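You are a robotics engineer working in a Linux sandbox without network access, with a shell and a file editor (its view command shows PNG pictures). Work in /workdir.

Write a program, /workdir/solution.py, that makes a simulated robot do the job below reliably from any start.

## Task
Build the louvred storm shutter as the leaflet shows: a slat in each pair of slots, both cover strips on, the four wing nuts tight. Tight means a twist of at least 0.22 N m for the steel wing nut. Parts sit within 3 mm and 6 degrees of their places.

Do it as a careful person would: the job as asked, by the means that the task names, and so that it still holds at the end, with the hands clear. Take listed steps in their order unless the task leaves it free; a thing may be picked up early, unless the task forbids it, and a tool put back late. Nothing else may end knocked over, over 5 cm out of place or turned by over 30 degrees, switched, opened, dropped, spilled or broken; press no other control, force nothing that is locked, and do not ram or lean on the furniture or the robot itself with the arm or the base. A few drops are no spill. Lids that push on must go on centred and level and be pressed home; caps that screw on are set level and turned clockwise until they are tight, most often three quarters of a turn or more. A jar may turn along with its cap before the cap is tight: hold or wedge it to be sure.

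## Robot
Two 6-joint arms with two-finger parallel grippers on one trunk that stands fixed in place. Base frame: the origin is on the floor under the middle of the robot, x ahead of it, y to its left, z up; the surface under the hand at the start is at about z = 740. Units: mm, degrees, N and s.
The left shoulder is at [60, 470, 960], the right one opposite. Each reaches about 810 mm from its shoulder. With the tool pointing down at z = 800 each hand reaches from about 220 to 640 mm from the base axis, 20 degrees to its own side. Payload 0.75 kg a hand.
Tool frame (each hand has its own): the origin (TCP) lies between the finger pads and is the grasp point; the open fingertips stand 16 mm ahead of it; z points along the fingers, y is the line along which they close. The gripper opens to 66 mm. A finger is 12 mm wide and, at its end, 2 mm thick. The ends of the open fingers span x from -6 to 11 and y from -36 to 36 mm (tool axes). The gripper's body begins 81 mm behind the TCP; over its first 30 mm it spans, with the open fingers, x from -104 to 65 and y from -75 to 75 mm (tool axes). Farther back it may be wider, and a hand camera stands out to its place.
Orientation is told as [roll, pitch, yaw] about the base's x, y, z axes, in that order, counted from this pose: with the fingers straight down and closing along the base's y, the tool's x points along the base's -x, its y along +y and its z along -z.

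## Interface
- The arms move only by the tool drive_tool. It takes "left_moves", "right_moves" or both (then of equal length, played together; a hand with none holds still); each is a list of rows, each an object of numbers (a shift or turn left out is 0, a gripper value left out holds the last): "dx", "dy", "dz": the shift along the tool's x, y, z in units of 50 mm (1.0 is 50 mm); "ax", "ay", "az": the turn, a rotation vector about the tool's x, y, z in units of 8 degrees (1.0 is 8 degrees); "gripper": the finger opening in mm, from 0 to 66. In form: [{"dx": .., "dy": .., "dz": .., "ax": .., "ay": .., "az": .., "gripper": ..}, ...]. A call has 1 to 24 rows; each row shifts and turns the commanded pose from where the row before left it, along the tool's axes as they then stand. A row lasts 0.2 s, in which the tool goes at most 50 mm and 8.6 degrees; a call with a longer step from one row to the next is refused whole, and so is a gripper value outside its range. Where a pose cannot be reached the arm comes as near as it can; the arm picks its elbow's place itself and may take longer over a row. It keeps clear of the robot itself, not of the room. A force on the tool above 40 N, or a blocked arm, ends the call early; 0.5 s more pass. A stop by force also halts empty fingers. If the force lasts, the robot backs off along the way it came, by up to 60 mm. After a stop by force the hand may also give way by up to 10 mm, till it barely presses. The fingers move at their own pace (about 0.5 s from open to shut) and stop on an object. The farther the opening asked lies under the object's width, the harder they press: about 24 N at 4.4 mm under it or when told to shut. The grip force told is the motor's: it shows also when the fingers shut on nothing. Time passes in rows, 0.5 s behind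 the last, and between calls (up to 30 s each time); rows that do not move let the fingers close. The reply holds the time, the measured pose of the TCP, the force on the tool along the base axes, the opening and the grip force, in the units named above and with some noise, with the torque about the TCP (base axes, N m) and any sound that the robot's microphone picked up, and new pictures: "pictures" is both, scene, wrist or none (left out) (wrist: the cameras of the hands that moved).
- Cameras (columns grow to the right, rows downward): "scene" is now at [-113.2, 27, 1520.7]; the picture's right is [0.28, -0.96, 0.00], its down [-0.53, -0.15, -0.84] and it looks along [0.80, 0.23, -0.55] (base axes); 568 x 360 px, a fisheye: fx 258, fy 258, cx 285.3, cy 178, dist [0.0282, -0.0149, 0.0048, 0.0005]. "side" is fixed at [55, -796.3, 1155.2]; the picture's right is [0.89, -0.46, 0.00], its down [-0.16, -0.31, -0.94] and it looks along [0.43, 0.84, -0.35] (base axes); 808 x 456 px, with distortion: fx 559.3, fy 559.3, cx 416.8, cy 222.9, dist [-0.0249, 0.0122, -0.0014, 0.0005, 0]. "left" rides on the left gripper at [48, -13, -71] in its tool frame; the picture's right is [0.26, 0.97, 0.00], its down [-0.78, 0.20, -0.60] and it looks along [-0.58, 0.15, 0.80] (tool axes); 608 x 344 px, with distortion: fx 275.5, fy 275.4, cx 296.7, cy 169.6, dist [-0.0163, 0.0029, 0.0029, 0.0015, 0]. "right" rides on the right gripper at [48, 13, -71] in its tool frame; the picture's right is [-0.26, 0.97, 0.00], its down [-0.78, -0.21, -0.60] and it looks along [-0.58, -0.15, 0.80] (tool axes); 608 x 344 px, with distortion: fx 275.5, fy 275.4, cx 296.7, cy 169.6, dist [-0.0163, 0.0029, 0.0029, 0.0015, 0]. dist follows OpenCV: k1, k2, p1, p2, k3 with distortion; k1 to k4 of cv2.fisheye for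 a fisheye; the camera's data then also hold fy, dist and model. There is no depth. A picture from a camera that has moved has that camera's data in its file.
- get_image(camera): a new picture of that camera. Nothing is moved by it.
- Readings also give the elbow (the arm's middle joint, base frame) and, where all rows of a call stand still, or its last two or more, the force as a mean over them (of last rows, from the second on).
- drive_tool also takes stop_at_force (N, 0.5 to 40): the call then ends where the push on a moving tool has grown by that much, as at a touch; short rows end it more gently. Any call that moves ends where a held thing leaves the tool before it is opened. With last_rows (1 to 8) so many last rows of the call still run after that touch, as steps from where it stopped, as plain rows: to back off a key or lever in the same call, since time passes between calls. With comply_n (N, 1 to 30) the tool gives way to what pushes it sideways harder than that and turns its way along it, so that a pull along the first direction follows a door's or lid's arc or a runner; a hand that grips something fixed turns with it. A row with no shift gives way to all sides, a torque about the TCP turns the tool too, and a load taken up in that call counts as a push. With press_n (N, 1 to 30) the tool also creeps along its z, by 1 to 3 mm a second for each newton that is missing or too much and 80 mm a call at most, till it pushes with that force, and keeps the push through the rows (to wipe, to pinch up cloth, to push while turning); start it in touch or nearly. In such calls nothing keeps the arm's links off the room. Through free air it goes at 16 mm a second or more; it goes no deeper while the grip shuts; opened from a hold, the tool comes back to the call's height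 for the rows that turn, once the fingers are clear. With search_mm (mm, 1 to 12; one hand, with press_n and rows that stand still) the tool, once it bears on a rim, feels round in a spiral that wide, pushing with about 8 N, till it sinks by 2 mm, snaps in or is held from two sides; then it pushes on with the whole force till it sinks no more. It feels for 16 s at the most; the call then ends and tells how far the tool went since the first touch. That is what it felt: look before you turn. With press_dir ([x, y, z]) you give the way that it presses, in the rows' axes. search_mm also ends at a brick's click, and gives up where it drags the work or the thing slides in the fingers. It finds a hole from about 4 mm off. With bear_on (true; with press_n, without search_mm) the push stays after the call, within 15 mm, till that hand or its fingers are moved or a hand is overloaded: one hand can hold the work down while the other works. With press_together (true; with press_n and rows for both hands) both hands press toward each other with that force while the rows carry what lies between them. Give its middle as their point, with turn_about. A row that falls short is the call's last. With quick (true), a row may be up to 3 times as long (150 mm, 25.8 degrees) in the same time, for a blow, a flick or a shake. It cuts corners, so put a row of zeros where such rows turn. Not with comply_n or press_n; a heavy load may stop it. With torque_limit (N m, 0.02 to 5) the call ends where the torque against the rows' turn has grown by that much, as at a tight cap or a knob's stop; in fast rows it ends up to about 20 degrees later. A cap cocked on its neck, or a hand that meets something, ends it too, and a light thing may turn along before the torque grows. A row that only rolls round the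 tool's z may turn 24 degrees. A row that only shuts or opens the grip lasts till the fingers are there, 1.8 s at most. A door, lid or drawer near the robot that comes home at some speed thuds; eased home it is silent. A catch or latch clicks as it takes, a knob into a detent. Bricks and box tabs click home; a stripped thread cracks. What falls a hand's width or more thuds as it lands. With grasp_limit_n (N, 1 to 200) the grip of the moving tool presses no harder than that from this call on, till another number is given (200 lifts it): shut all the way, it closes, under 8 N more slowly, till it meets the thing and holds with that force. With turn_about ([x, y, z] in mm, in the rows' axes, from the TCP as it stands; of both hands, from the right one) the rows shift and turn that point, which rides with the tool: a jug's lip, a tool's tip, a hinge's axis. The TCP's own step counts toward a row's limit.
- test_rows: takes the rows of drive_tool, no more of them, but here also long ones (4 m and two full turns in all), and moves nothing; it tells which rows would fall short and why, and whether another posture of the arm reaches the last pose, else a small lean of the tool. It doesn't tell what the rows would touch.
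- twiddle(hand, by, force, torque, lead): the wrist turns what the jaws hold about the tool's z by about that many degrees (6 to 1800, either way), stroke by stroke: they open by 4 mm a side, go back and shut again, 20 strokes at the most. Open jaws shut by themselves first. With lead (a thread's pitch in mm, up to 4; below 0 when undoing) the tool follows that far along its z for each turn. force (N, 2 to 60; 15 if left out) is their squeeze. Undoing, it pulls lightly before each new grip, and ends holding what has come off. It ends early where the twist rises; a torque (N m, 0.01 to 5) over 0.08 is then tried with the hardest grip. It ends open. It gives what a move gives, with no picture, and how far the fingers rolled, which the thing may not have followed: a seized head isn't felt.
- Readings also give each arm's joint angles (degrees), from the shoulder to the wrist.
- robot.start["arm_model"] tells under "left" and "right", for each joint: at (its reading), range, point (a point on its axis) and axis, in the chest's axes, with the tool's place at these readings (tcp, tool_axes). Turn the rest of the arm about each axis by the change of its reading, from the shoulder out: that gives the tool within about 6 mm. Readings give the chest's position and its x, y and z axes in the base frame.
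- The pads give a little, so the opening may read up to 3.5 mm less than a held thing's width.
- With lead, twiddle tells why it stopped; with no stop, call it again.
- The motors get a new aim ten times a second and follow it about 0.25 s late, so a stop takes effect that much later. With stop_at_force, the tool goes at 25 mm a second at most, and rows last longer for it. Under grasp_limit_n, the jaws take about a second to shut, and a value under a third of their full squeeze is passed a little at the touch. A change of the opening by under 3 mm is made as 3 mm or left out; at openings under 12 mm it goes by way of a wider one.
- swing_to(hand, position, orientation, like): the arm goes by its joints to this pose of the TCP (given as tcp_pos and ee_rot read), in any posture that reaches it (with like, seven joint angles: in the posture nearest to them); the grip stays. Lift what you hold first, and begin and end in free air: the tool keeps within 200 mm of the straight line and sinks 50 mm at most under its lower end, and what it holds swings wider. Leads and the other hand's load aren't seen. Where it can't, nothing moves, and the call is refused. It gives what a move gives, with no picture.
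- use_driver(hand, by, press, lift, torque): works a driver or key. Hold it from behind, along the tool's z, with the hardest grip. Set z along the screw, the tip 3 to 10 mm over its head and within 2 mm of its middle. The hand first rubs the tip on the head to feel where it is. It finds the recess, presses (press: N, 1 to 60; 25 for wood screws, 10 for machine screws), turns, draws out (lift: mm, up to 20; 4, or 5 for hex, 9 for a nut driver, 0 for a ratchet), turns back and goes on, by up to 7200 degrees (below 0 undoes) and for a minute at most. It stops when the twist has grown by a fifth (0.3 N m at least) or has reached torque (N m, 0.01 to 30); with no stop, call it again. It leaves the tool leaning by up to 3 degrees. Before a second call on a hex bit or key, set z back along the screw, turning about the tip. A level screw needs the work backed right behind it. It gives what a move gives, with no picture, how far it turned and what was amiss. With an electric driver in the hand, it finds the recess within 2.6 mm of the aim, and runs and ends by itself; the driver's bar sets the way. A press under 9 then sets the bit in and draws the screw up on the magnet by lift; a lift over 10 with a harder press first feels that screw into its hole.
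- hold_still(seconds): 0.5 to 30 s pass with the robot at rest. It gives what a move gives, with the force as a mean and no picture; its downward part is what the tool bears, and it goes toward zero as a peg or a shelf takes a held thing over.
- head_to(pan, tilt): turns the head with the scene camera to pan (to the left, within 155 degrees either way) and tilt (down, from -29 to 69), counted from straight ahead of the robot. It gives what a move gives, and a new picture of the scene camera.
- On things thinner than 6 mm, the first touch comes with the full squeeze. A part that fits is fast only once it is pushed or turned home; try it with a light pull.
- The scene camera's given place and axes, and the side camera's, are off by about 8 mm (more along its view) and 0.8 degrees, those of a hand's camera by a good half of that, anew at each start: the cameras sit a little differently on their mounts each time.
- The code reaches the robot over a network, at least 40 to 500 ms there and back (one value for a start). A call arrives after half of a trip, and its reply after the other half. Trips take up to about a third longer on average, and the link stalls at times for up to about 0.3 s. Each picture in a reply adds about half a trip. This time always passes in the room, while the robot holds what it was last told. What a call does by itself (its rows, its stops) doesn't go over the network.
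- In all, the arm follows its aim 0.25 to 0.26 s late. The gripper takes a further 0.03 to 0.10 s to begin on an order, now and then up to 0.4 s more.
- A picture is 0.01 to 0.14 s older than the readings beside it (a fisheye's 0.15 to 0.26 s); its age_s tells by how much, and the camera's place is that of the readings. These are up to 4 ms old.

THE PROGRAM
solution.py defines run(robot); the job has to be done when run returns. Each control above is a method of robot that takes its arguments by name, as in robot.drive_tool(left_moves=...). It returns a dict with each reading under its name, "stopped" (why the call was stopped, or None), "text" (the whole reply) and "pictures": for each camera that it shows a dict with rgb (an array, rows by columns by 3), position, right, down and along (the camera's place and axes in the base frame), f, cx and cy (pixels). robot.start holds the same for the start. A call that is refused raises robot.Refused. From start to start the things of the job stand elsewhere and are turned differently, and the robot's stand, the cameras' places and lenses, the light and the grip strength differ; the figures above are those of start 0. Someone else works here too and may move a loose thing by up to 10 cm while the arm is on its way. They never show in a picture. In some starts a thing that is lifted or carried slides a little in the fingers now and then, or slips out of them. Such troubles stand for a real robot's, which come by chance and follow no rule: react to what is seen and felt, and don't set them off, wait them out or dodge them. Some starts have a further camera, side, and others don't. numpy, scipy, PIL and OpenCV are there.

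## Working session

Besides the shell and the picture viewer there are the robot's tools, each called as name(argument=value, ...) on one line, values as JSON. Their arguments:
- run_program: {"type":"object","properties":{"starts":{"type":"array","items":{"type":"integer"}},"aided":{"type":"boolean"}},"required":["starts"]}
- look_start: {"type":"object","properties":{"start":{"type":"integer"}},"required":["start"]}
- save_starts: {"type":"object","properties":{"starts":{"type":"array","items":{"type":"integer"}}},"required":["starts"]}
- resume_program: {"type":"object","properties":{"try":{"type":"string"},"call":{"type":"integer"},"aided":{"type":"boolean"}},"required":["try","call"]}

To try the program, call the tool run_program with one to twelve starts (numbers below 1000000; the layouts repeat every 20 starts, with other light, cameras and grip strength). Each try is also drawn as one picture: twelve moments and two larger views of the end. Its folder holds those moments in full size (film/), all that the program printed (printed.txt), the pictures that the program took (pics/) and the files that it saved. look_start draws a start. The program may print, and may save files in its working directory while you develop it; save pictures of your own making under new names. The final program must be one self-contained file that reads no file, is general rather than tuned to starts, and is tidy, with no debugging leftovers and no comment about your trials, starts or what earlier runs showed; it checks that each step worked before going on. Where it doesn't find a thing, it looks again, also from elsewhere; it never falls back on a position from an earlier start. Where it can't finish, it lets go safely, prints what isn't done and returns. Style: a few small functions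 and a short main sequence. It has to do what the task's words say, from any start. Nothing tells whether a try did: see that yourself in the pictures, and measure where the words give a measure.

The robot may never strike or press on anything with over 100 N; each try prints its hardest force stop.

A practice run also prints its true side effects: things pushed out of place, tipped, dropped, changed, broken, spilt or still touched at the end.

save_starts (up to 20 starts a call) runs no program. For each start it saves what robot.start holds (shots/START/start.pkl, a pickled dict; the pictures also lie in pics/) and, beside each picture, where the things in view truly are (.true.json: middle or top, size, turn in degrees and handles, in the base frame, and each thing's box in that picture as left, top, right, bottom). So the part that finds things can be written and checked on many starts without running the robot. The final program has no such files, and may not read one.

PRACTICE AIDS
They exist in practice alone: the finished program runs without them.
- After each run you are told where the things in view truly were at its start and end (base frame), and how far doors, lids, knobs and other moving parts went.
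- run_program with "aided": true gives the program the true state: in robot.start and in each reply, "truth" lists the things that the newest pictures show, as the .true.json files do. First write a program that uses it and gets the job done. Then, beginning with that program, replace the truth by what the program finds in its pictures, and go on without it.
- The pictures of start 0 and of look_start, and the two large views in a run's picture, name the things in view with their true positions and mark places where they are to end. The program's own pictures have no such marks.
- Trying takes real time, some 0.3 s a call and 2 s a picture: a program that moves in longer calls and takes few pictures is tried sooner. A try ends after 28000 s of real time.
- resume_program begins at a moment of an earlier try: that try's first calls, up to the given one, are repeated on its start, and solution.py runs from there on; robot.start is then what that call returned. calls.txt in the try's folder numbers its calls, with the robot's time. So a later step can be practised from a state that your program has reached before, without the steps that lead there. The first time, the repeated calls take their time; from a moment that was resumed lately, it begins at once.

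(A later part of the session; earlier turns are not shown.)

View /workdir/v/scenes0.png

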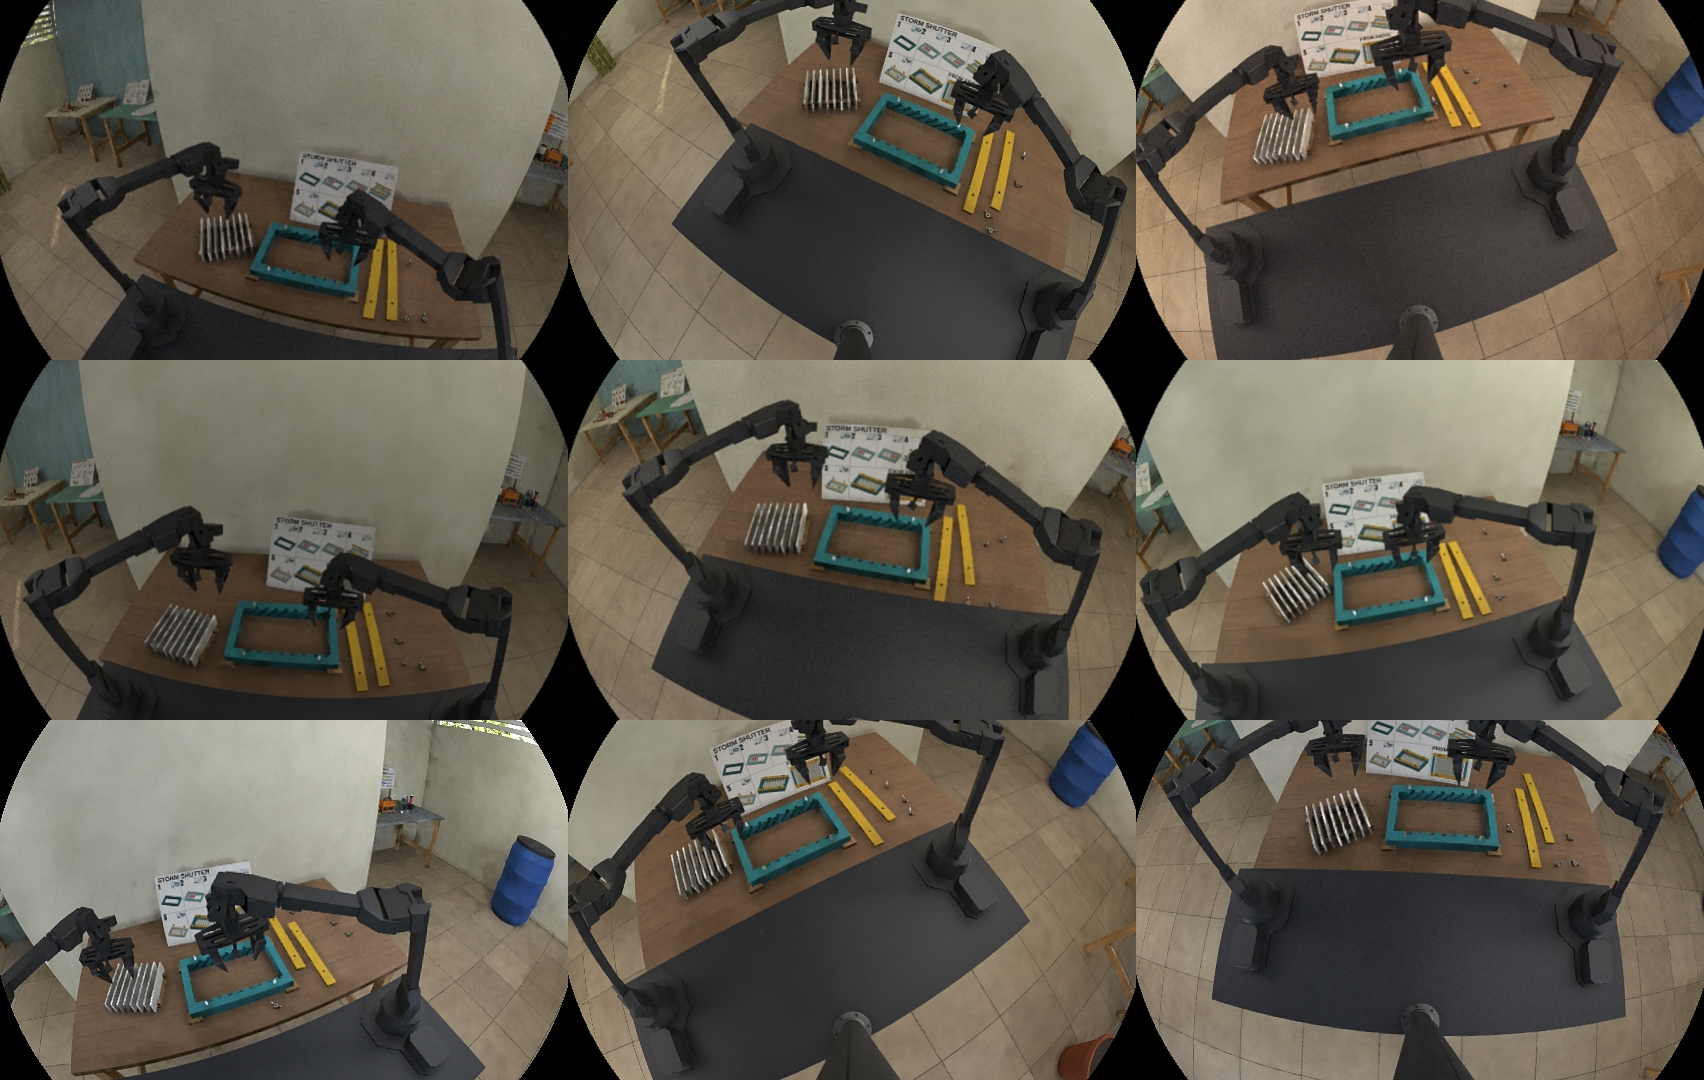

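View /workdir/v/side0.png

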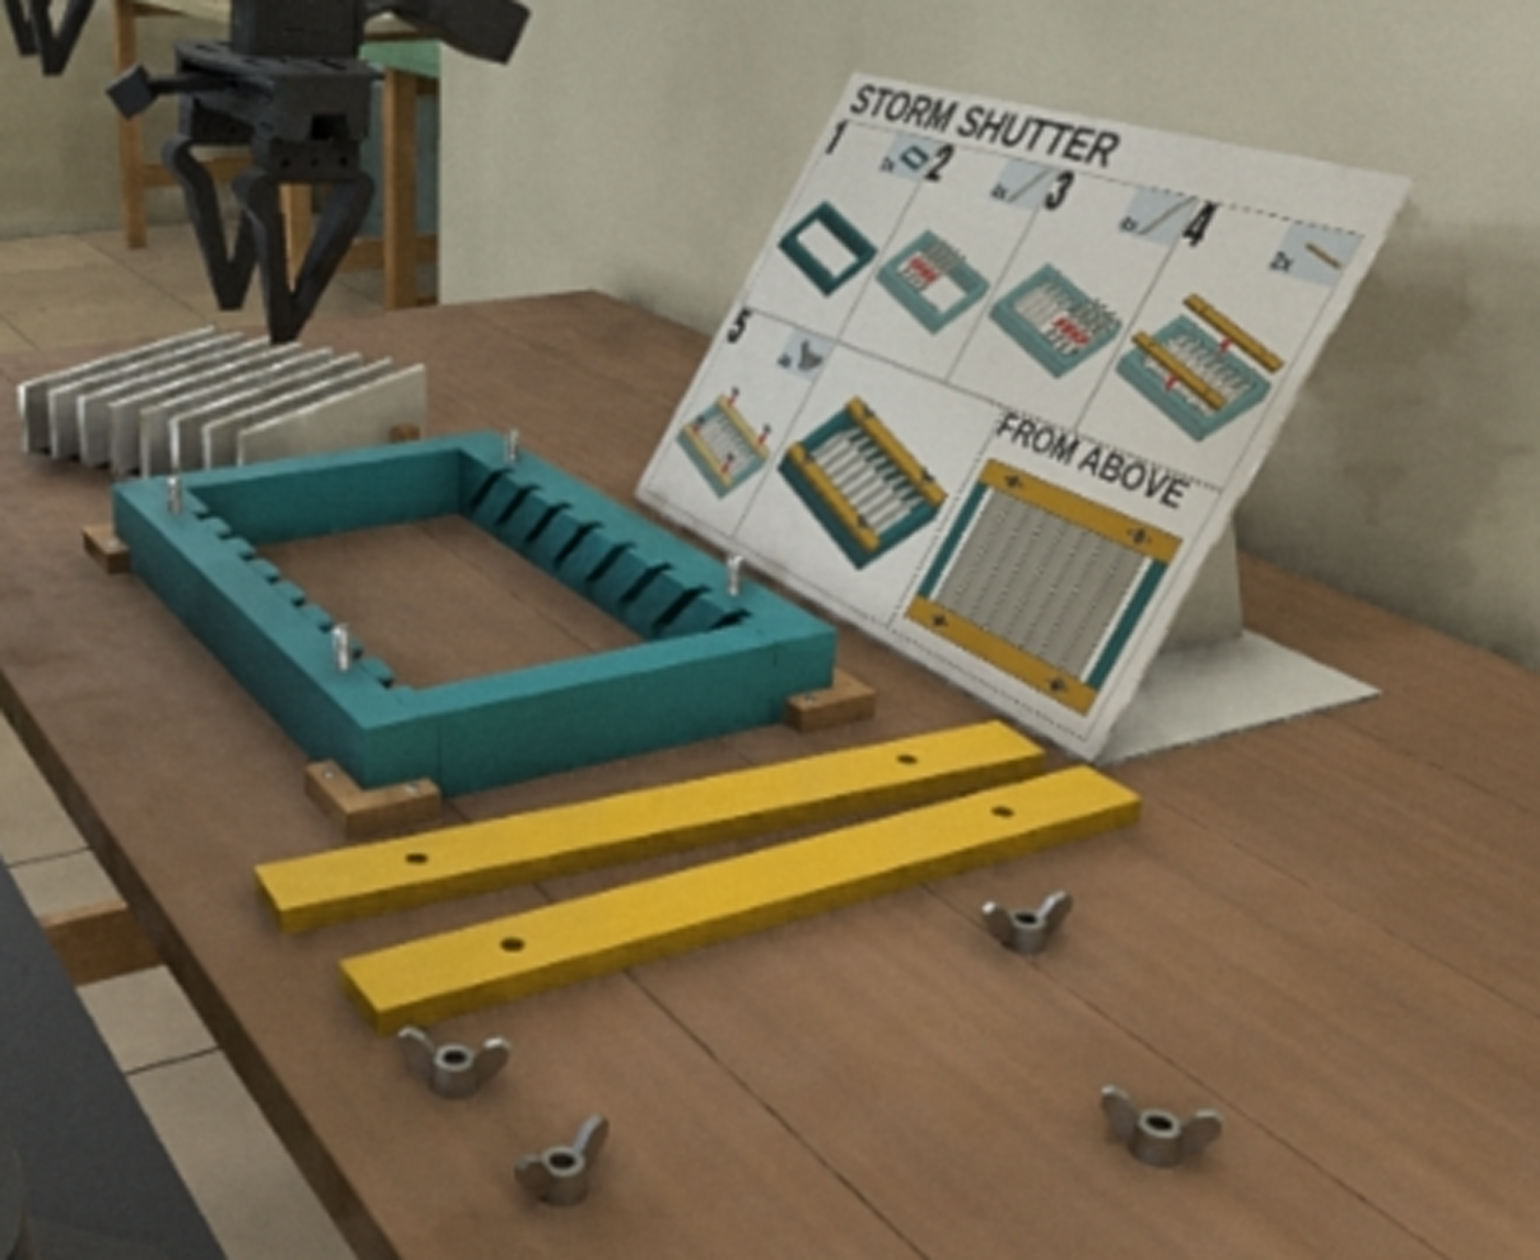

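look_start(start=19)

```text
time: 0.0
left_tcp_pos: [358.1, 215.9, 1017.1]
left_ee_rot: [0.8, 0.9, -0.2]
left_contact_force: [-1.0, 0.7, -0.3]
left_moment: [0.01, -0.03, 0.03]
left_opening: 66.0
left_grip_force: 0.1
left_joint angles: [40.4, 7.4, 0.0, 88.9, 0.0, 85.0, 40.2]
left_elbow: [134.9, 405.9, 1249.9]
right_tcp_pos: [340.6, -90.6, 1026.5]
right_ee_rot: [-1.0, 0.8, 0.3]
right_contact_force: [0.2, 1.1, 0.8]
right_moment: [0.0, -0.01, 0.01]
right_opening: 66.0
right_grip_force: 0.0
right_joint angles: [53.5, 24.1, 0.0, 62.7, 0.0, 94.5, 53.1]
right_elbow: [164.9, -327.9, 1208.9]
chest position: [0.3, 0.1, 959.9]
chest axes: [[1.0, -0.0002, 0.0], [0.0002, 1.0, 0.0], [0.0, 0.0, 1.0]]
head pan, tilt: [-2.6, 49.7]
pictures: runs/002_start19/pics/000_scene.png, runs/002_start19/pics/000_right.png, runs/002_start19/pics/000_left.png, runs/002_start19/pics/000_side.png
```

View /workdir/v/scenes1.png

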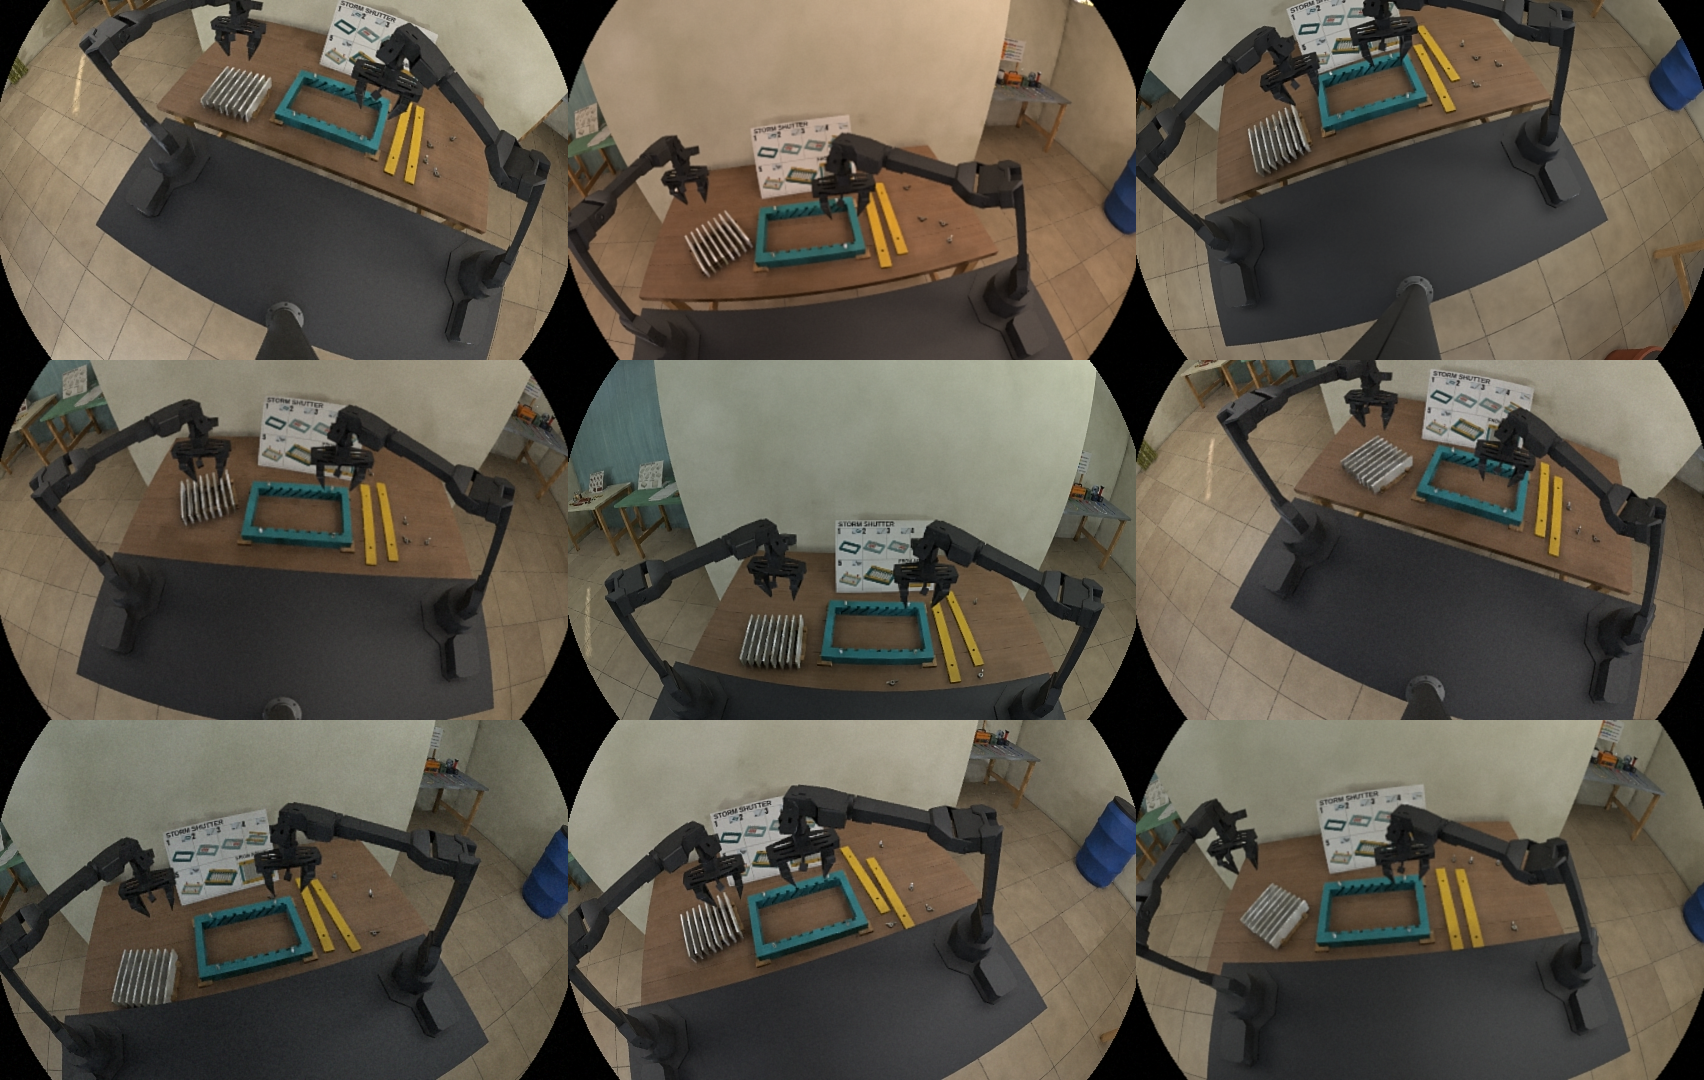

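View /workdir/runs/002_start19/pics/000_side.png

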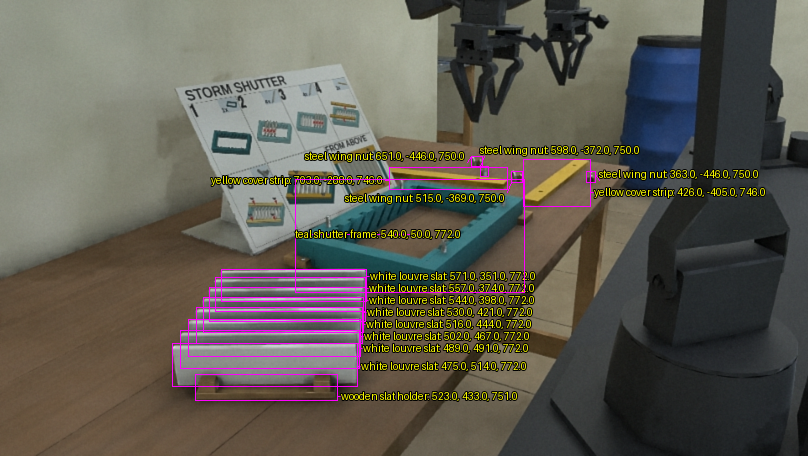

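View /workdir/runs/002_start19/pics/000_scene.png

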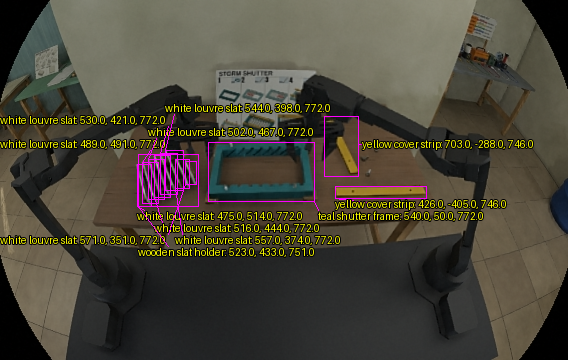

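```bash
cd /workdir; cat > lib0.py <<'E'
import numpy as np, cv2, pickle, time
from scipy.spatial.transform import Rotation as Rot
R0=np.diag([-1.,1,-1])
def rpy2R(r): return Rot.from_euler('xyz',r,degrees=True).as_matrix()@R0
def R2rpy(R): return Rot.from_matrix(R@R0).as_euler('xyz',degrees=True)
def T_(p,R=np.eye(3)):
    T=np.eye(4);T[:3,:3]=R;T[:3,3]=p;return T
def pose(r,h): return T_(r[h+'_tcp_pos'],rpy2R(r[h+'_ee_rot']))
def rv(R): return Rot.from_matrix(R).as_rotvec(degrees=True)
def RV(v): return Rot.from_rotvec(v,degrees=True).as_matrix()
def rows_between(A,B,mm=45,deg=8,n=None):
    d=B[:3,3]-A[:3,3]; w=rv(A[:3,:3].T@B[:3,:3])
    if n is None: n=max(1,int(np.ceil(max(np.linalg.norm(d)/mm,np.linalg.norm(w)/deg))))
    rows=[]
    for i in range(n):
        R=A[:3,:3]@RV(w*i/n); s=R.T@d/n/50; a=w/n/8
        rows.append(dict(dx=s[0],dy=s[1],dz=s[2],ax=a[0],ay=a[1],az=a[2]))
    return [{k:float(v) for k,v in r.items()} for r in rows]
def diff(A,B):
    return np.round(np.r_[B[:3,3]-A[:3,3], rv(B[:3,:3]@A[:3,:3].T)],2)
E
cat > solution.py <<'E'
import sys, os
sys.path.insert(0,'/workdir')
from lib0 import *
def run(robot):
    print(os.getcwd(), [m for m in dir(robot) if not m.startswith('_')])
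    log=[]
    r=robot.start
    cmd={h:pose(r,h) for h in('left','right')}
    def go(h,p,rpy,pic=True,g=None,**kw):
        B=T_(p,rpy2R(rpy)); rows=rows_between(cmd[h],B)
        if g is not None: rows[0]['gripper']=g
        t=time.time()
        r=robot.drive_tool(**{h+'_moves':rows},**kw); cmd[h]=B
        print(h,p,rpy,len(rows),'t',r['time'],'err',diff(B,pose(r,h)),r[h+'_contact_force'],r['stopped'],round(time.time()-t,1))
        if pic:
            r=robot.hold_still(seconds=0.5)
            print('    still',r['time'],diff(B,pose(r,h)),r[h+'_contact_force'])
            t=time.time()
            q=robot.get_image(camera=h)
            if len(log)==0: print(q['text'], q.keys(), time.time()-t)
            log.append((h,B,r,q))
        return r
    r=go('right',[300,-300,950],[0,0,0]); print(r['text'])
    go('left',[330,150,950],[0,0,0])
    go('left',[330,100,900],[0,0,0])
    go('left',[300,80,860],[0,0,-30])
    go('left',[390,120,850],[0,0,0],g=7)
    go('left',[390,120,850],[0,0,-90],g=20)
    go('left',[390,150,850],[45,0,0],g=66)
    go('left',[390,130,820],[45,0,0],g=0)
    for k in range(6): go('left',[390,130+(k+1),820],[45,0,0],pic=False)
    for k in range(6): go('left',[390,136-(k+1),820],[45,0,0],pic=False)
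    for k in range(6): go('left',[390,130,820+(k+1)],[45,0,0],pic=False)
    for k in range(6): go('left',[390,130,826-(k+1)],[45,0,0],pic=False)
    go('left',[381,413,900],[0,0,10],g=66)
    go('left',[381,413,830],[0,0,10],g=22)
    go('right',[475,-368,800],[0,0,23])
    go('right',[460,-368,780],[0,-30,23],g=30)
    go('right',[393,-199,830],[0,0,0],g=66)
    go('right',[330,-50,860],[0,0,0])
    go('right',[390,0,830],[45,0,0])
    go('right',[300,-50,900],[0,0,60])
    print(robot.test_rows(right_moves=[dict(dx=-10.)])['text'])
    pickle.dump(log,open('log.pkl','wb'))
E
```

```text
(no output)
```

run_program(starts=[4])

```text
start 4: the program ran to its end; ended at 67 s after 73 calls; force stops 0; side effects: none; picture: runs/003_start4/film.png
truly, at the start (base frame, mm): white louvre slat middle [364.0, 506.0, 772.0], turned -80.0 degrees; white louvre slat middle [368.0, 479.0, 772.0], turned -80.0 degrees; white louvre slat middle [373.0, 452.0, 772.0], turned -80.0 degrees; white louvre slat middle [378.0, 426.0, 772.0], turned -80.0 degrees; white louvre slat middle [383.0, 399.0, 772.0], turned -80.0 degrees; white louvre slat middle [388.0, 373.0, 772.0], turned -80.0 degrees; white louvre slat middle [393.0, 346.0, 772.0], turned -80.0 degrees; white louvre slat middle [397.0, 320.0, 772.0], turned -80.0 degrees; yellow cover strip middle [393.0, -199.0, 746.0], turned -5.0 degrees; yellow cover strip middle [474.0, -282.0, 746.0], turned 3.0 degrees; steel wing nut middle [509.0, -443.0, 750.0], turned -49.0 degrees; steel wing nut middle [475.0, -368.0, 750.0], turned 113.0 degrees; steel wing nut middle [227.0, -375.0, 750.0], turned -100.0 degrees; steel wing nut middle [223.0, -282.0, 750.0], turned -170.0 degrees; teal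 shutter frame middle [390.0, 50.0, 772.0], turned -90.0 degrees; wooden slat holder middle [381.0, 413.0, 751.0], turned -80.0 degrees
truly, at the end (base frame, mm): white louvre slat middle [364.0, 506.0, 772.0], turned -80.0 degrees; white louvre slat middle [368.0, 479.0, 772.0], turned -80.0 degrees; white louvre slat middle [373.0, 452.0, 772.0], turned -80.0 degrees; white louvre slat middle [378.0, 426.0, 772.0], turned -80.0 degrees; white louvre slat middle [383.0, 399.0, 772.0], turned -80.0 degrees; white louvre slat middle [388.0, 373.0, 772.0], turned -80.0 degrees; white louvre slat middle [393.0, 346.0, 772.0], turned -80.0 degrees; white louvre slat middle [397.0, 320.0, 772.0], turned -80.0 degrees; yellow cover strip middle [393.0, -199.0, 746.0], turned -5.0 degrees; yellow cover strip middle [474.0, -282.0, 746.0], turned 3.0 degrees; steel wing nut middle [509.0, -443.0, 750.0], turned -49.0 degrees; steel wing nut middle [475.0, -368.0, 750.0], turned 113.0 degrees; steel wing nut middle [227.0, -375.0, 750.0], turned -100.0 degrees; steel wing nut middle [223.0, -282.0, 750.0], turned -170.0 degrees; wooden slat holder middle [381.0, 413.0, 751.0], turned -80.0 degrees; teal shutter frame middle [390.0, 50.0, 772.0], turned -90.0 degrees
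0] 1 t 37.0 err [ 1.8 -0.4 -2.6  0.1  0.   0.4] [-1.1, 1.2, 0.3] None 0.3
left [390, 130, 825] [45, 0, 0] 1 t 37.8 err [ 1.5  0.6 -3.8  0.3  0.1  0.3] [-1.2, 2.2, -0.7] None 0.3
left [390, 130, 826] [45, 0, 0] 1 t 38.6 err [ 1.3  0.2 -3.7  0.4  0.2  0.3] [-2.5, 3.0, -0.2] None 0.3
left [390, 130, 825] [45, 0, 0] 1 t 39.4 err [ 1.5  0.  -2.5  0.3  0.1  0.3] [-2.8, 2.9, 0.0] None 0.3
left [390, 130, 824] [45, 0, 0] 1 t 40.1 err [ 2.1 -0.5 -0.8  0.2  0.   0.3] [-3.0, 3.2, 0.6] None 0.6
left [390, 130, 823] [45, 0, 0] 1 t 40.9 err [ 2.1 -0.6  0.2  0.2  0.   0.3] [-1.9, 2.9, 0.3] None 0.3
left [390, 130, 822] [45, 0, 0] 1 t 41.7 err [ 2.2 -0.7  1.1  0.1  0.   0.3] [-2.4, 2.4, 0.3] None 0.3
left [390, 130, 821] [45, 0, 0] 1 t 42.5 err [ 2.2 -0.7  2.   0.1  0.   0.3] [-2.0, 2.4, 1.4] None 0.3
left [390, 130, 820] [45, 0, 0] 1 t 43.3 err [ 2.7 -1.6  1.2 -0.1 -0.1  0.1] [0.8, -0.6, 0.8] None 0.3
left [381, 413, 900] [0, 0, 10] 7 t 45.3 err [ 3.6  -3.7  -3.    0.11  0.53  0.1 ] [1.8, 0.2, 0.7] None 2.0
    still 46.4 [ 2.6  -5.2  -3.4  -0.4   0.54  0.  ] [1.8, -1.4, -1.6]
left [381, 413, 830] [0, 0, 10] 2 t 47.5 err [ 1.   -5.    1.7  -0.54 -0.4   0.3 ] [-0.1, -0.1, 0.4] None 0.4
    still 48.6 [ 1.1  -5.1   0.1  -0.54 -0.4   0.3 ] [0.5, -0.1, 0.9]
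right [475, -368, 800] [0, 0, 23] 6 t 50.5 err [-9.6   4.6   1.9   0.94  0.61 -0.3 ] [-1.6, -0.3, -0.5] None 0.8
    still 51.6 [-8.7   4.9   1.7   0.93  0.61 -0.1 ] [-1.7, -0.4, 0.6]
right [460, -368, 780] [0, -30, 23] 4 t 53.2 err [-1.8   8.2  -3.1  -0.21  3.17  0.97] [1.7, 0.8, -1.8] None 0.5
    still 54.3 [-1.8   8.   -3.1   0.13  3.09  0.32] [1.6, 0.9, -1.0]
right [393, -199, 830] [0, 0, 0] 5 t 56.4 err [-2.1   1.5   3.6  -0.51  2.    0.41] [-1.4, -0.8, 0.9] None 0.8
    still 57.4 [-2.5   2.    3.6  -0.5   2.3   0.21] [-1.5, -0.6, -0.4]
right [330, -50, 860] [0, 0, 0] 4 t 59.0 err [-1.1  -1.9   5.7  -0.81  2.1   0.41] [-2.1, -2.9, 0.2] None 0.5
    still 60.0 [-0.7  -1.1   6.1  -0.81  2.1   0.31] [-1.4, -3.0, -0.2]
right [390, 0, 830] [45, 0, 0] 6 t 62.0 err [-0.6   3.6   4.6  -0.61  1.9   0.41] [0.0, 0.1, 0.8] None 0.8
    still 63.0 [-0.7   4.1   4.6  -0.4   2.1   0.21] [0.5, 0.3, 1.2]
right [300, -50, 900] [0, 0, 60] 10 t 65.7 err [ 5.1  -2.4  -9.2  -1.66  3.29 -0.75] [0.7, -0.5, -1.6] None 1.0
    still 66.8 [ 5.4  -2.9  -8.8  -1.82  3.03 -0.55] [-0.2, 0.6, -0.7]
right hand would fall short: row 1 (row 1: the arm is stretched; short by 405.0 mm and 0.0 degrees; no clear posture reaches the last pose from here)
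```

```bash
cd /workdir; ls runs/003_start4 runs/003_start4/pics | head -70; head -c 7000 runs/003_start4/printed.txt; head -5 runs/003_start4/calls.txt
```

```text
runs/003_start4:
calls.txt
film
film.png
log.pkl
pics
printed.txt
solution.py

runs/003_start4/pics:
000_left.json
000_left.png
000_right.json
000_right.png
000_scene.json
000_scene.png
000_side.json
000_side.png
003_right.json
003_right.png
007_left.json
007_left.png
010_left.json
010_left.png
013_left.json
013_left.png
017_left.json
017_left.png
021_left.json
021_left.png
024_left.json
024_left.png
028_left.json
028_left.png
059_left.json
059_left.png
062_left.json
062_left.png
066_right.json
066_right.png
069_right.json
069_right.png
073_right.json
073_right.png
076_right.json
076_right.png
080_right.json
080_right.png
083_right.json
083_right.png
/workdir/runs/003_start4 ['Refused', 'start']
right [300, -300, 950] [0, 0, 0] 7 t 2.0 err [ 0.5  3.4 -1.8  0.2  0.3  0.1] [1.8, 0.7, 1.2] None 0.7
    still 3.1 [-0.1  2.9 -2.2  0.3  0.3  0.2] [1.2, 1.1, 0.4]
taken dict_keys(['stopped', 'text', 'taken', 'pictures']) 0.4719970226287842
time: 3.1
left_tcp_pos: [334.8, 249.6, 1053.3]
left_ee_rot: [0.5, 1.0, -0.1]
left_contact_force: [-1.3, 1.1, -0.1]
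left_mean force: [-0.37, 0.08, -0.24]
left_moment: [0.01, -0.02, 0.03]
left_opening: 66.0
left_grip_force: 0.1
left_joint angles: [38.6, -0.7, 0.0, 92.1, 0.3, 89.6, 38.4]
left_elbow: [103.9, 435.0, 1260.7]
right_tcp_pos: [299.9, -297.1, 947.8]
right_ee_rot: [0.3, 0.3, 0.2]
right_contact_force: [1.2, 1.1, 0.4]
right_mean force: [1.51, 1.53, 0.3]
right_moment: [-0.03, 0.0, -0.04]
right_opening: 66.0
right_grip_force: 0.0
right_joint angles: [35.5, -7.4, 0.0, 120.5, 0.5, 67.0, 35.1]
right_elbow: [75.9, -458.0, 1265.0]
chest position: [-0.1, 0.0, 960.1]
chest axes: [[1.0, 0.0, 0.0], [0.0, 1.0, 0.0], [0.0, 0.0, 1.0]]
head pan, tilt: [11.0, 53.0]
left [330, 150, 950] [0, 0, 0] 4 t 4.6 err [-3.   1.3  0.7  0.3  0.1 -0. ] [-0.4, 2.6, -0.3] None 0.6
    still 5.7 [-2.6  0.7  0.   0.3  0.   0. ] [-1.5, 1.5, -0.4]
left [330, 100, 900] [0, 0, 0] 2 t 6.8 err [-3.6  4.8  2.5  0.5  0.1 -0. ] [-2.1, 2.6, -0.2] None 0.5
    still 7.8 [-3.1  4.3  2.5  0.5  0.   0. ] [-0.6, 1.5, 0.2]
left [300, 80, 860] [0, 0, -30] 4 t 9.4 err [ 3.5   0.4   4.   -0.12 -0.62  0.9 ] [0.5, -0.3, 1.1] None 0.6
    still 10.4 [ 3.4   0.6   3.7  -0.07 -0.53  0.8 ] [0.4, -0.6, 0.4]
left [390, 120, 850] [0, 0, 0] 4 t 12.0 err [ 0.   0.5  0.   0.4 -0.  -0.4] [-1.3, 2.9, -0.2] None 0.6
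    still 13.0 [ 0.2  0.3  0.3  0.3 -0.  -0.3] [-1.6, 1.6, 0.3]
left [390, 120, 850] [0, 0, -90] 12 t 16.1 err [ 0.5  0.2 -1.   0.3 -0.1  0.6] [-0.7, 0.1, -0.1] None 1.4
    still 17.2 [ 0.5  0.2 -1.   0.3 -0.1  0.4] [0.4, 0.6, -0.6]
left [390, 150, 850] [45, 0, 0] 13 t 20.6 err [-1.  -2.4 -0.2  0.   0.1 -0.6] [-1.8, 3.0, 0.2] None 1.5
    still 21.7 [-0.9 -2.7 -0.1  0.1  0.1 -0.5] [-2.4, 3.1, -0.5]
left [390, 130, 820] [45, 0, 0] 1 t 23.1 err [1.3 1.6 0.2 0.1 0.  0.1] [-2.1, 3.8, 0.8] None 0.6
    still 24.2 [1.3 1.5 0.2 0.1 0.  0.1] [-1.0, 3.4, 1.5]
left [390, 131, 820] [45, 0, 0] 1 t 25.1 err [1.3 0.5 0.2 0.1 0.  0.1] [-1.8, 2.8, 0.7] None 0.3
left [390, 132, 820] [45, 0, 0] 1 t 25.9 err [ 1.3 -0.6  0.1  0.1  0.   0.1] [-2.3, 3.0, 1.2] None 0.3
left [390, 133, 820] [45, 0, 0] 1 t 26.7 err [ 1.2 -1.2 -0.9  0.1  0.1 -0.1] [1.8, -2.5, 0.4] None 0.3
left [390, 134, 820] [45, 0, 0] 1 t 27.5 err [ 1.  -1.7 -2.3  0.2  0.1 -0.1] [1.2, -2.2, -0.8] None 0.3
left [390, 135, 820] [45, 0, 0] 1 t 28.3 err [ 0.3 -1.5 -4.   0.4  0.3 -0.2] [2.2, -2.4, -0.4] None 0.3
left [390, 136, 820] [45, 0, 0] 1 t 29.1 err [-0.4 -1.4 -5.9  0.6  0.5 -0.3] [2.4, -2.9, -1.0] None 0.6
left [390, 135, 820] [45, 0, 0] 1 t 29.9 err [-0.7  0.  -5.4  0.7  0.6 -0.2] [-1.5, 2.0, -0.4] None 0.3
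left [390, 134, 820] [45, 0, 0] 1 t 30.7 err [ 0.2 -0.3 -3.2  0.5  0.4 -0.1] [-1.8, 2.8, -0.3] None 0.3
left [390, 133, 820] [45, 0, 0] 1 t 31.5 err [ 1.1 -1.6  0.3  0.1  0.   0.1] [-2.3, 3.9, 0.5] None 0.3
left [390, 132, 820] [45, 0, 0] 1 t 32.2 err [ 1.3 -0.9  1.  -0.  -0.   0.1] [-3.1, 3.7, 1.1] None 0.3
left [390, 131, 820] [45, 0, 0] 1 t 33.0 err [ 1.9 -0.6  1.1  0.  -0.1  0.3] [-2.8, 4.0, 1.1] None 0.4
left [390, 130, 820] [45, 0, 0] 1 t 33.8 err [ 2.  -0.4  1.2  0.  -0.1  0.4] [-2.9, 3.7, 0.8] None 0.3
left [390, 130, 821] [45, 0, 0] 1 t 34.6 err [ 2.  -0.5  0.2  0.  -0.1  0.4] [-1.4, 2.6, 0.0] None 0.6
left [390, 130, 822] [45, 0, 0] 1 t 35.4 err [ 2.  -0.5 -0.8  0.  -0.1  0.4] [-1.3, 2.9, 0.1] None 0.3
left [390, 130, 823] [45, 0, 0] 1 t 36.2 err [ 1.8 -0.3 -1.6  0.1  0.   0.4] [-1.6, 2.9, 0.3] None 0.3
left [390, 130, 824] [45, 0, 0] 1 t 37.0 err [ 1.8 -0.4 -2.6  0.1  0.   0.4] [-1.1, 1.2, 0.3] None 0.3
left [390, 130, 825] [45, 0, 0] 1 t 37.8 err [ 1.5  0.6 -3.8  0.3  0.1  0.3] [-1.2, 2.2, -0.7] None 0.3
left [390, 130, 826] [45, 0, 0] 1 t 38.6 err [ 1.3  0.2 -3.7  0.4  0.2  0.3] [-2.5, 3.0, -0.2] None 0.3
left [390, 130, 825] [45, 0, 0] 1 t 39.4 err [ 1.5  0.  -2.5  0.3  0.1  0.3] [-2.8, 2.9, 0.0] None 0.3
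left [390, 130, 824] [45, 0, 0] 1 t 40.1 err [ 2.1 -0.5 -0.8  0.2  0.   0.3] [-3.0, 3.2, 0.6] None 0.6
left [390, 130, 823] [45, 0, 0] 1 t 40.9 err [ 2.1 -0.6  0.2  0.2  0.   0.3] [-1.9, 2.9, 0.3] None 0.3
left [390, 130, 822] [45, 0, 0] 1 t 41.7 err [ 2.2 -0.7  1.1  0.1  0.   0.3] [-2.4, 2.4, 0.3] None 0.3
left [390, 130, 821] [45, 0, 0] 1 t 42.5 err [ 2.2 -0.7  2.   0.1  0.   0.3] [-2.0, 2.4, 1.4] None 0.3
left [390, 130, 820] [45, 0, 0] 1 t 43.3 err [ 2.7 -1.6  1.2 -0.1 -0.1  0.1] [0.8, -0.6, 0.8] None 0.3
left [381, 413, 900] [0, 0, 10] 7 t 45.3 err [ 3.6  -3.7  -3.    0.11  0.53  0.1 ] [1.8, 0.2, 0.7] None 2.0
    still 46.4 [ 2.6  -5.2  -3.4  -0.4   0.54  0.  ] [1.8, -1.4, -1.6]
left [381, 413, 830] [0, 0, 10] 2 t 47.5 err [ 1.   -5.    1.7  -0.54 -0.4   0.3 ] [-0.1, -0.1, 0.4] None 0.4
    still 48.6 [ 1.1  -5.1   0.1  -0.54 -0.4   0.3 ] [0.5, -0.1, 0.9]
right [475, -368, 800] [0, 0, 23] 6 t 50.5 err [-9.6   4.6   1.9   0.94  0.61 -0.3 ] [-1.6, -0.3, -0.5] None 0.8
    still 51.6 [-8.7   4.9   1.7   0.93  0.61 -0.1 ] [-1.7, -0.4, 0.6]
right [460, -368, 780] [0, -30, 23] 4 t 53.2 err [-1.8   8.2  -3.1  -0.21  3.17  0.97] [1.7, 0.8, -1.8] None 0.5
    still 54.3 [-1.8   8.   -3.1   0.13  3.09  0.32] [1.6, 0.9, -1.0]
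right [393, -199, 830] [0, 0, 0] 5 t 56.4 err [-2.1   1.5   3.6  -0.51  2.    0.41] [-1.4, -0.8, 0.9] None 0.8
    still 57.4 [-2.5   2.    3.6  -0.5   2.3   0.21] [-1.5, -0.6, -0.4]
right [330, -50, 860] [0, 0, 0] 4 t 59.0 err [-1.1  -1.9   5.7  -0.81  2.1   0.41] [-2.1, -2.9, 0.2] None 0.5
    still 60.0 [-0.7  -1.1   6.1  -0.81  2.1   0.31] [-1.4, -3.0, -0.2]
right [390, 0, 830] [45, 0, 0] 6 t 62.0 err [-0.6   3.6   4.6  -0.61  1.9   0.41] [0.0, 0.1, 0.8] None 0.8
    still 63.0 [-0.7   4.1   4.6  -0.4   2.1   0.21] [0.5, 0.3, 1.2]
right [300, -50, 900] [0, 0, 60] 10 t 65.7 err [ 5.1  -2.4  -9.2  -1.66  3.29 -0.75] [0.7, -0.5, -1.6] None 1.0
    still 66.8 [ 5.4  -2.9  -8.8  -1.82  3.03 -0.55] [-0.2, 0.6, -0.7]
right hand would fall short: row 1 (row 1: the arm is stretched; short by 405.0 mm and 0.0 degrees; no clear posture reaches the last pose from here)
1 2.0 s drive_tool
2 3.1 s hold_still
3 3.1 s get_image
4 4.6 s drive_tool
5 5.7 s hold_still
```

```bash
cd /workdir; cat > mont.py <<'E'
import sys,cv2,numpy as np,os
def mont(files,out,cols=3,scale=1.0,label=True):
    ims=[]
    for f in files:
        im=cv2.imread(f) if isinstance(f,str) else f
        if scale!=1: im=cv2.resize(im,None,fx=scale,fy=scale,interpolation=cv2.INTER_CUBIC if scale>1 else cv2.INTER_AREA)
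        im=np.ascontiguousarray(im)
        if label and isinstance(f,str): cv2.putText(im,os.path.basename(f)[:-4],(4,14),0,0.5,(0,0,255),1)
        ims.append(im)
    H=max(i.shape[0] for i in ims);W=max(i.shape[1] for i in ims)
    rows=(len(ims)+cols-1)//cols
    M=np.zeros((rows*H,cols*W,3),np.uint8)
    for k,i in enumerate(ims): M[k//cols*H:k//cols*H+i.shape[0],k%cols*W:k%cols*W+i.shape[1]]=i
    cv2.imwrite(out,M)
if __name__=='__main__':
    mont(sys.argv[4:],sys.argv[1],int(sys.argv[2]),float(sys.argv[3]))
E
P=runs/003_start4/pics; python3 mont.py v/a.png 3 1 $P/007_left.png $P/010_left.png $P/013_left.png $P/017_left.png $P/021_left.png $P/024_left.png $P/028_left.png $P/059_left.png $P/062_left.png $P/066_right.png $P/069_right.png $P/073_right.png $P/076_right.png $P/080_right.png $P/083_right.png
```

```text
(no output)
```

View /workdir/v/a.png

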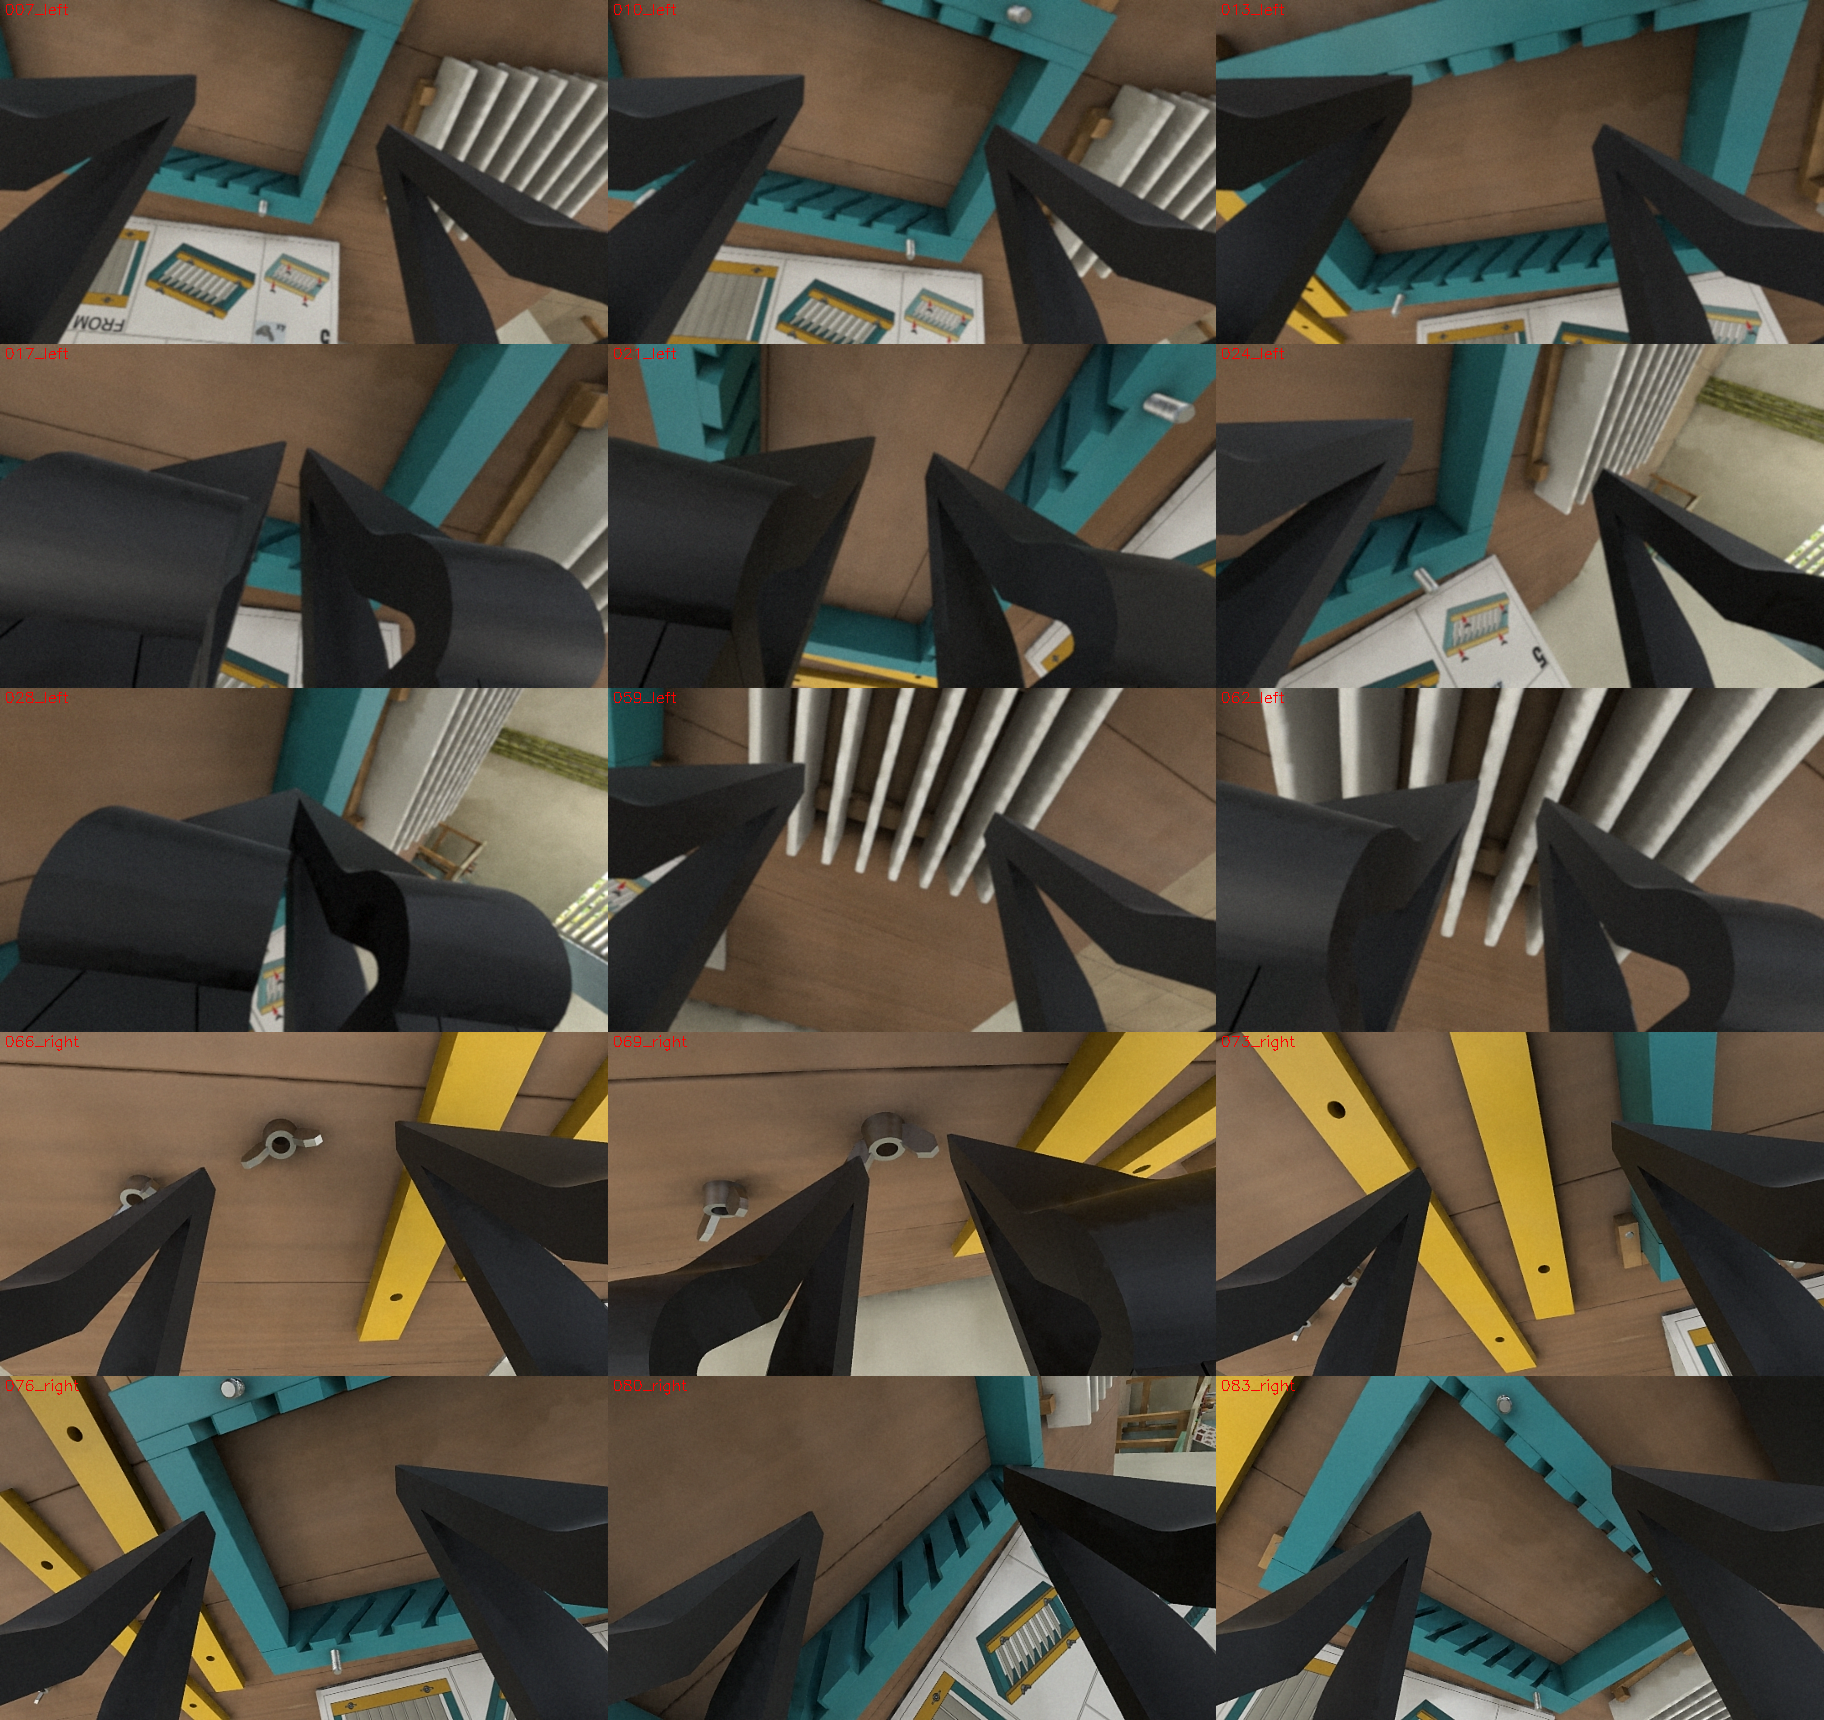

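```bash
cd /workdir; cat > crop.py <<'E'
import sys,cv2,numpy as np
def crop(f,x0,y0,x1,y1,s,gamma=0.7,grid=20):
    im=cv2.imread(f) if isinstance(f,str) else f
    im=im[y0:y1,x0:x1]
    im=(255*(im/255.)**gamma).astype(np.uint8)
    im=cv2.resize(im,None,fx=s,fy=s,interpolation=cv2.INTER_CUBIC)
    if grid:
        for x in range((x0//grid+1)*grid,x1,grid):
            X=int((x-x0+.5)*s);cv2.line(im,(X,0),(X,8),(0,0,255),1);cv2.putText(im,str(x),(X-12,20),0,0.4,(0,0,255),1)
        for y in range((y0//grid+1)*grid,y1,grid):
            Y=int((y-y0+.5)*s);cv2.line(im,(0,Y),(8,Y),(0,0,255),1);cv2.putText(im,str(y),(10,Y+4),0,0.4,(0,0,255),1)
    return im
if __name__=='__main__':
    cv2.imwrite(sys.argv[1],crop(sys.argv[2],*map(int,sys.argv[3:8])))
E
python3 -c "
from crop import *; from mont import mont
P='runs/003_start4/pics/'
mont([crop(P+'080_right.png',180,80,420,344,3),crop(P+'021_left.png',360,0,608,200,3),crop(P+'013_left.png',130,200,390,330,3),crop(P+'069_right.png',200,60,360,150,5)],'v/a.png',2)"
```

```text
(no output)
```

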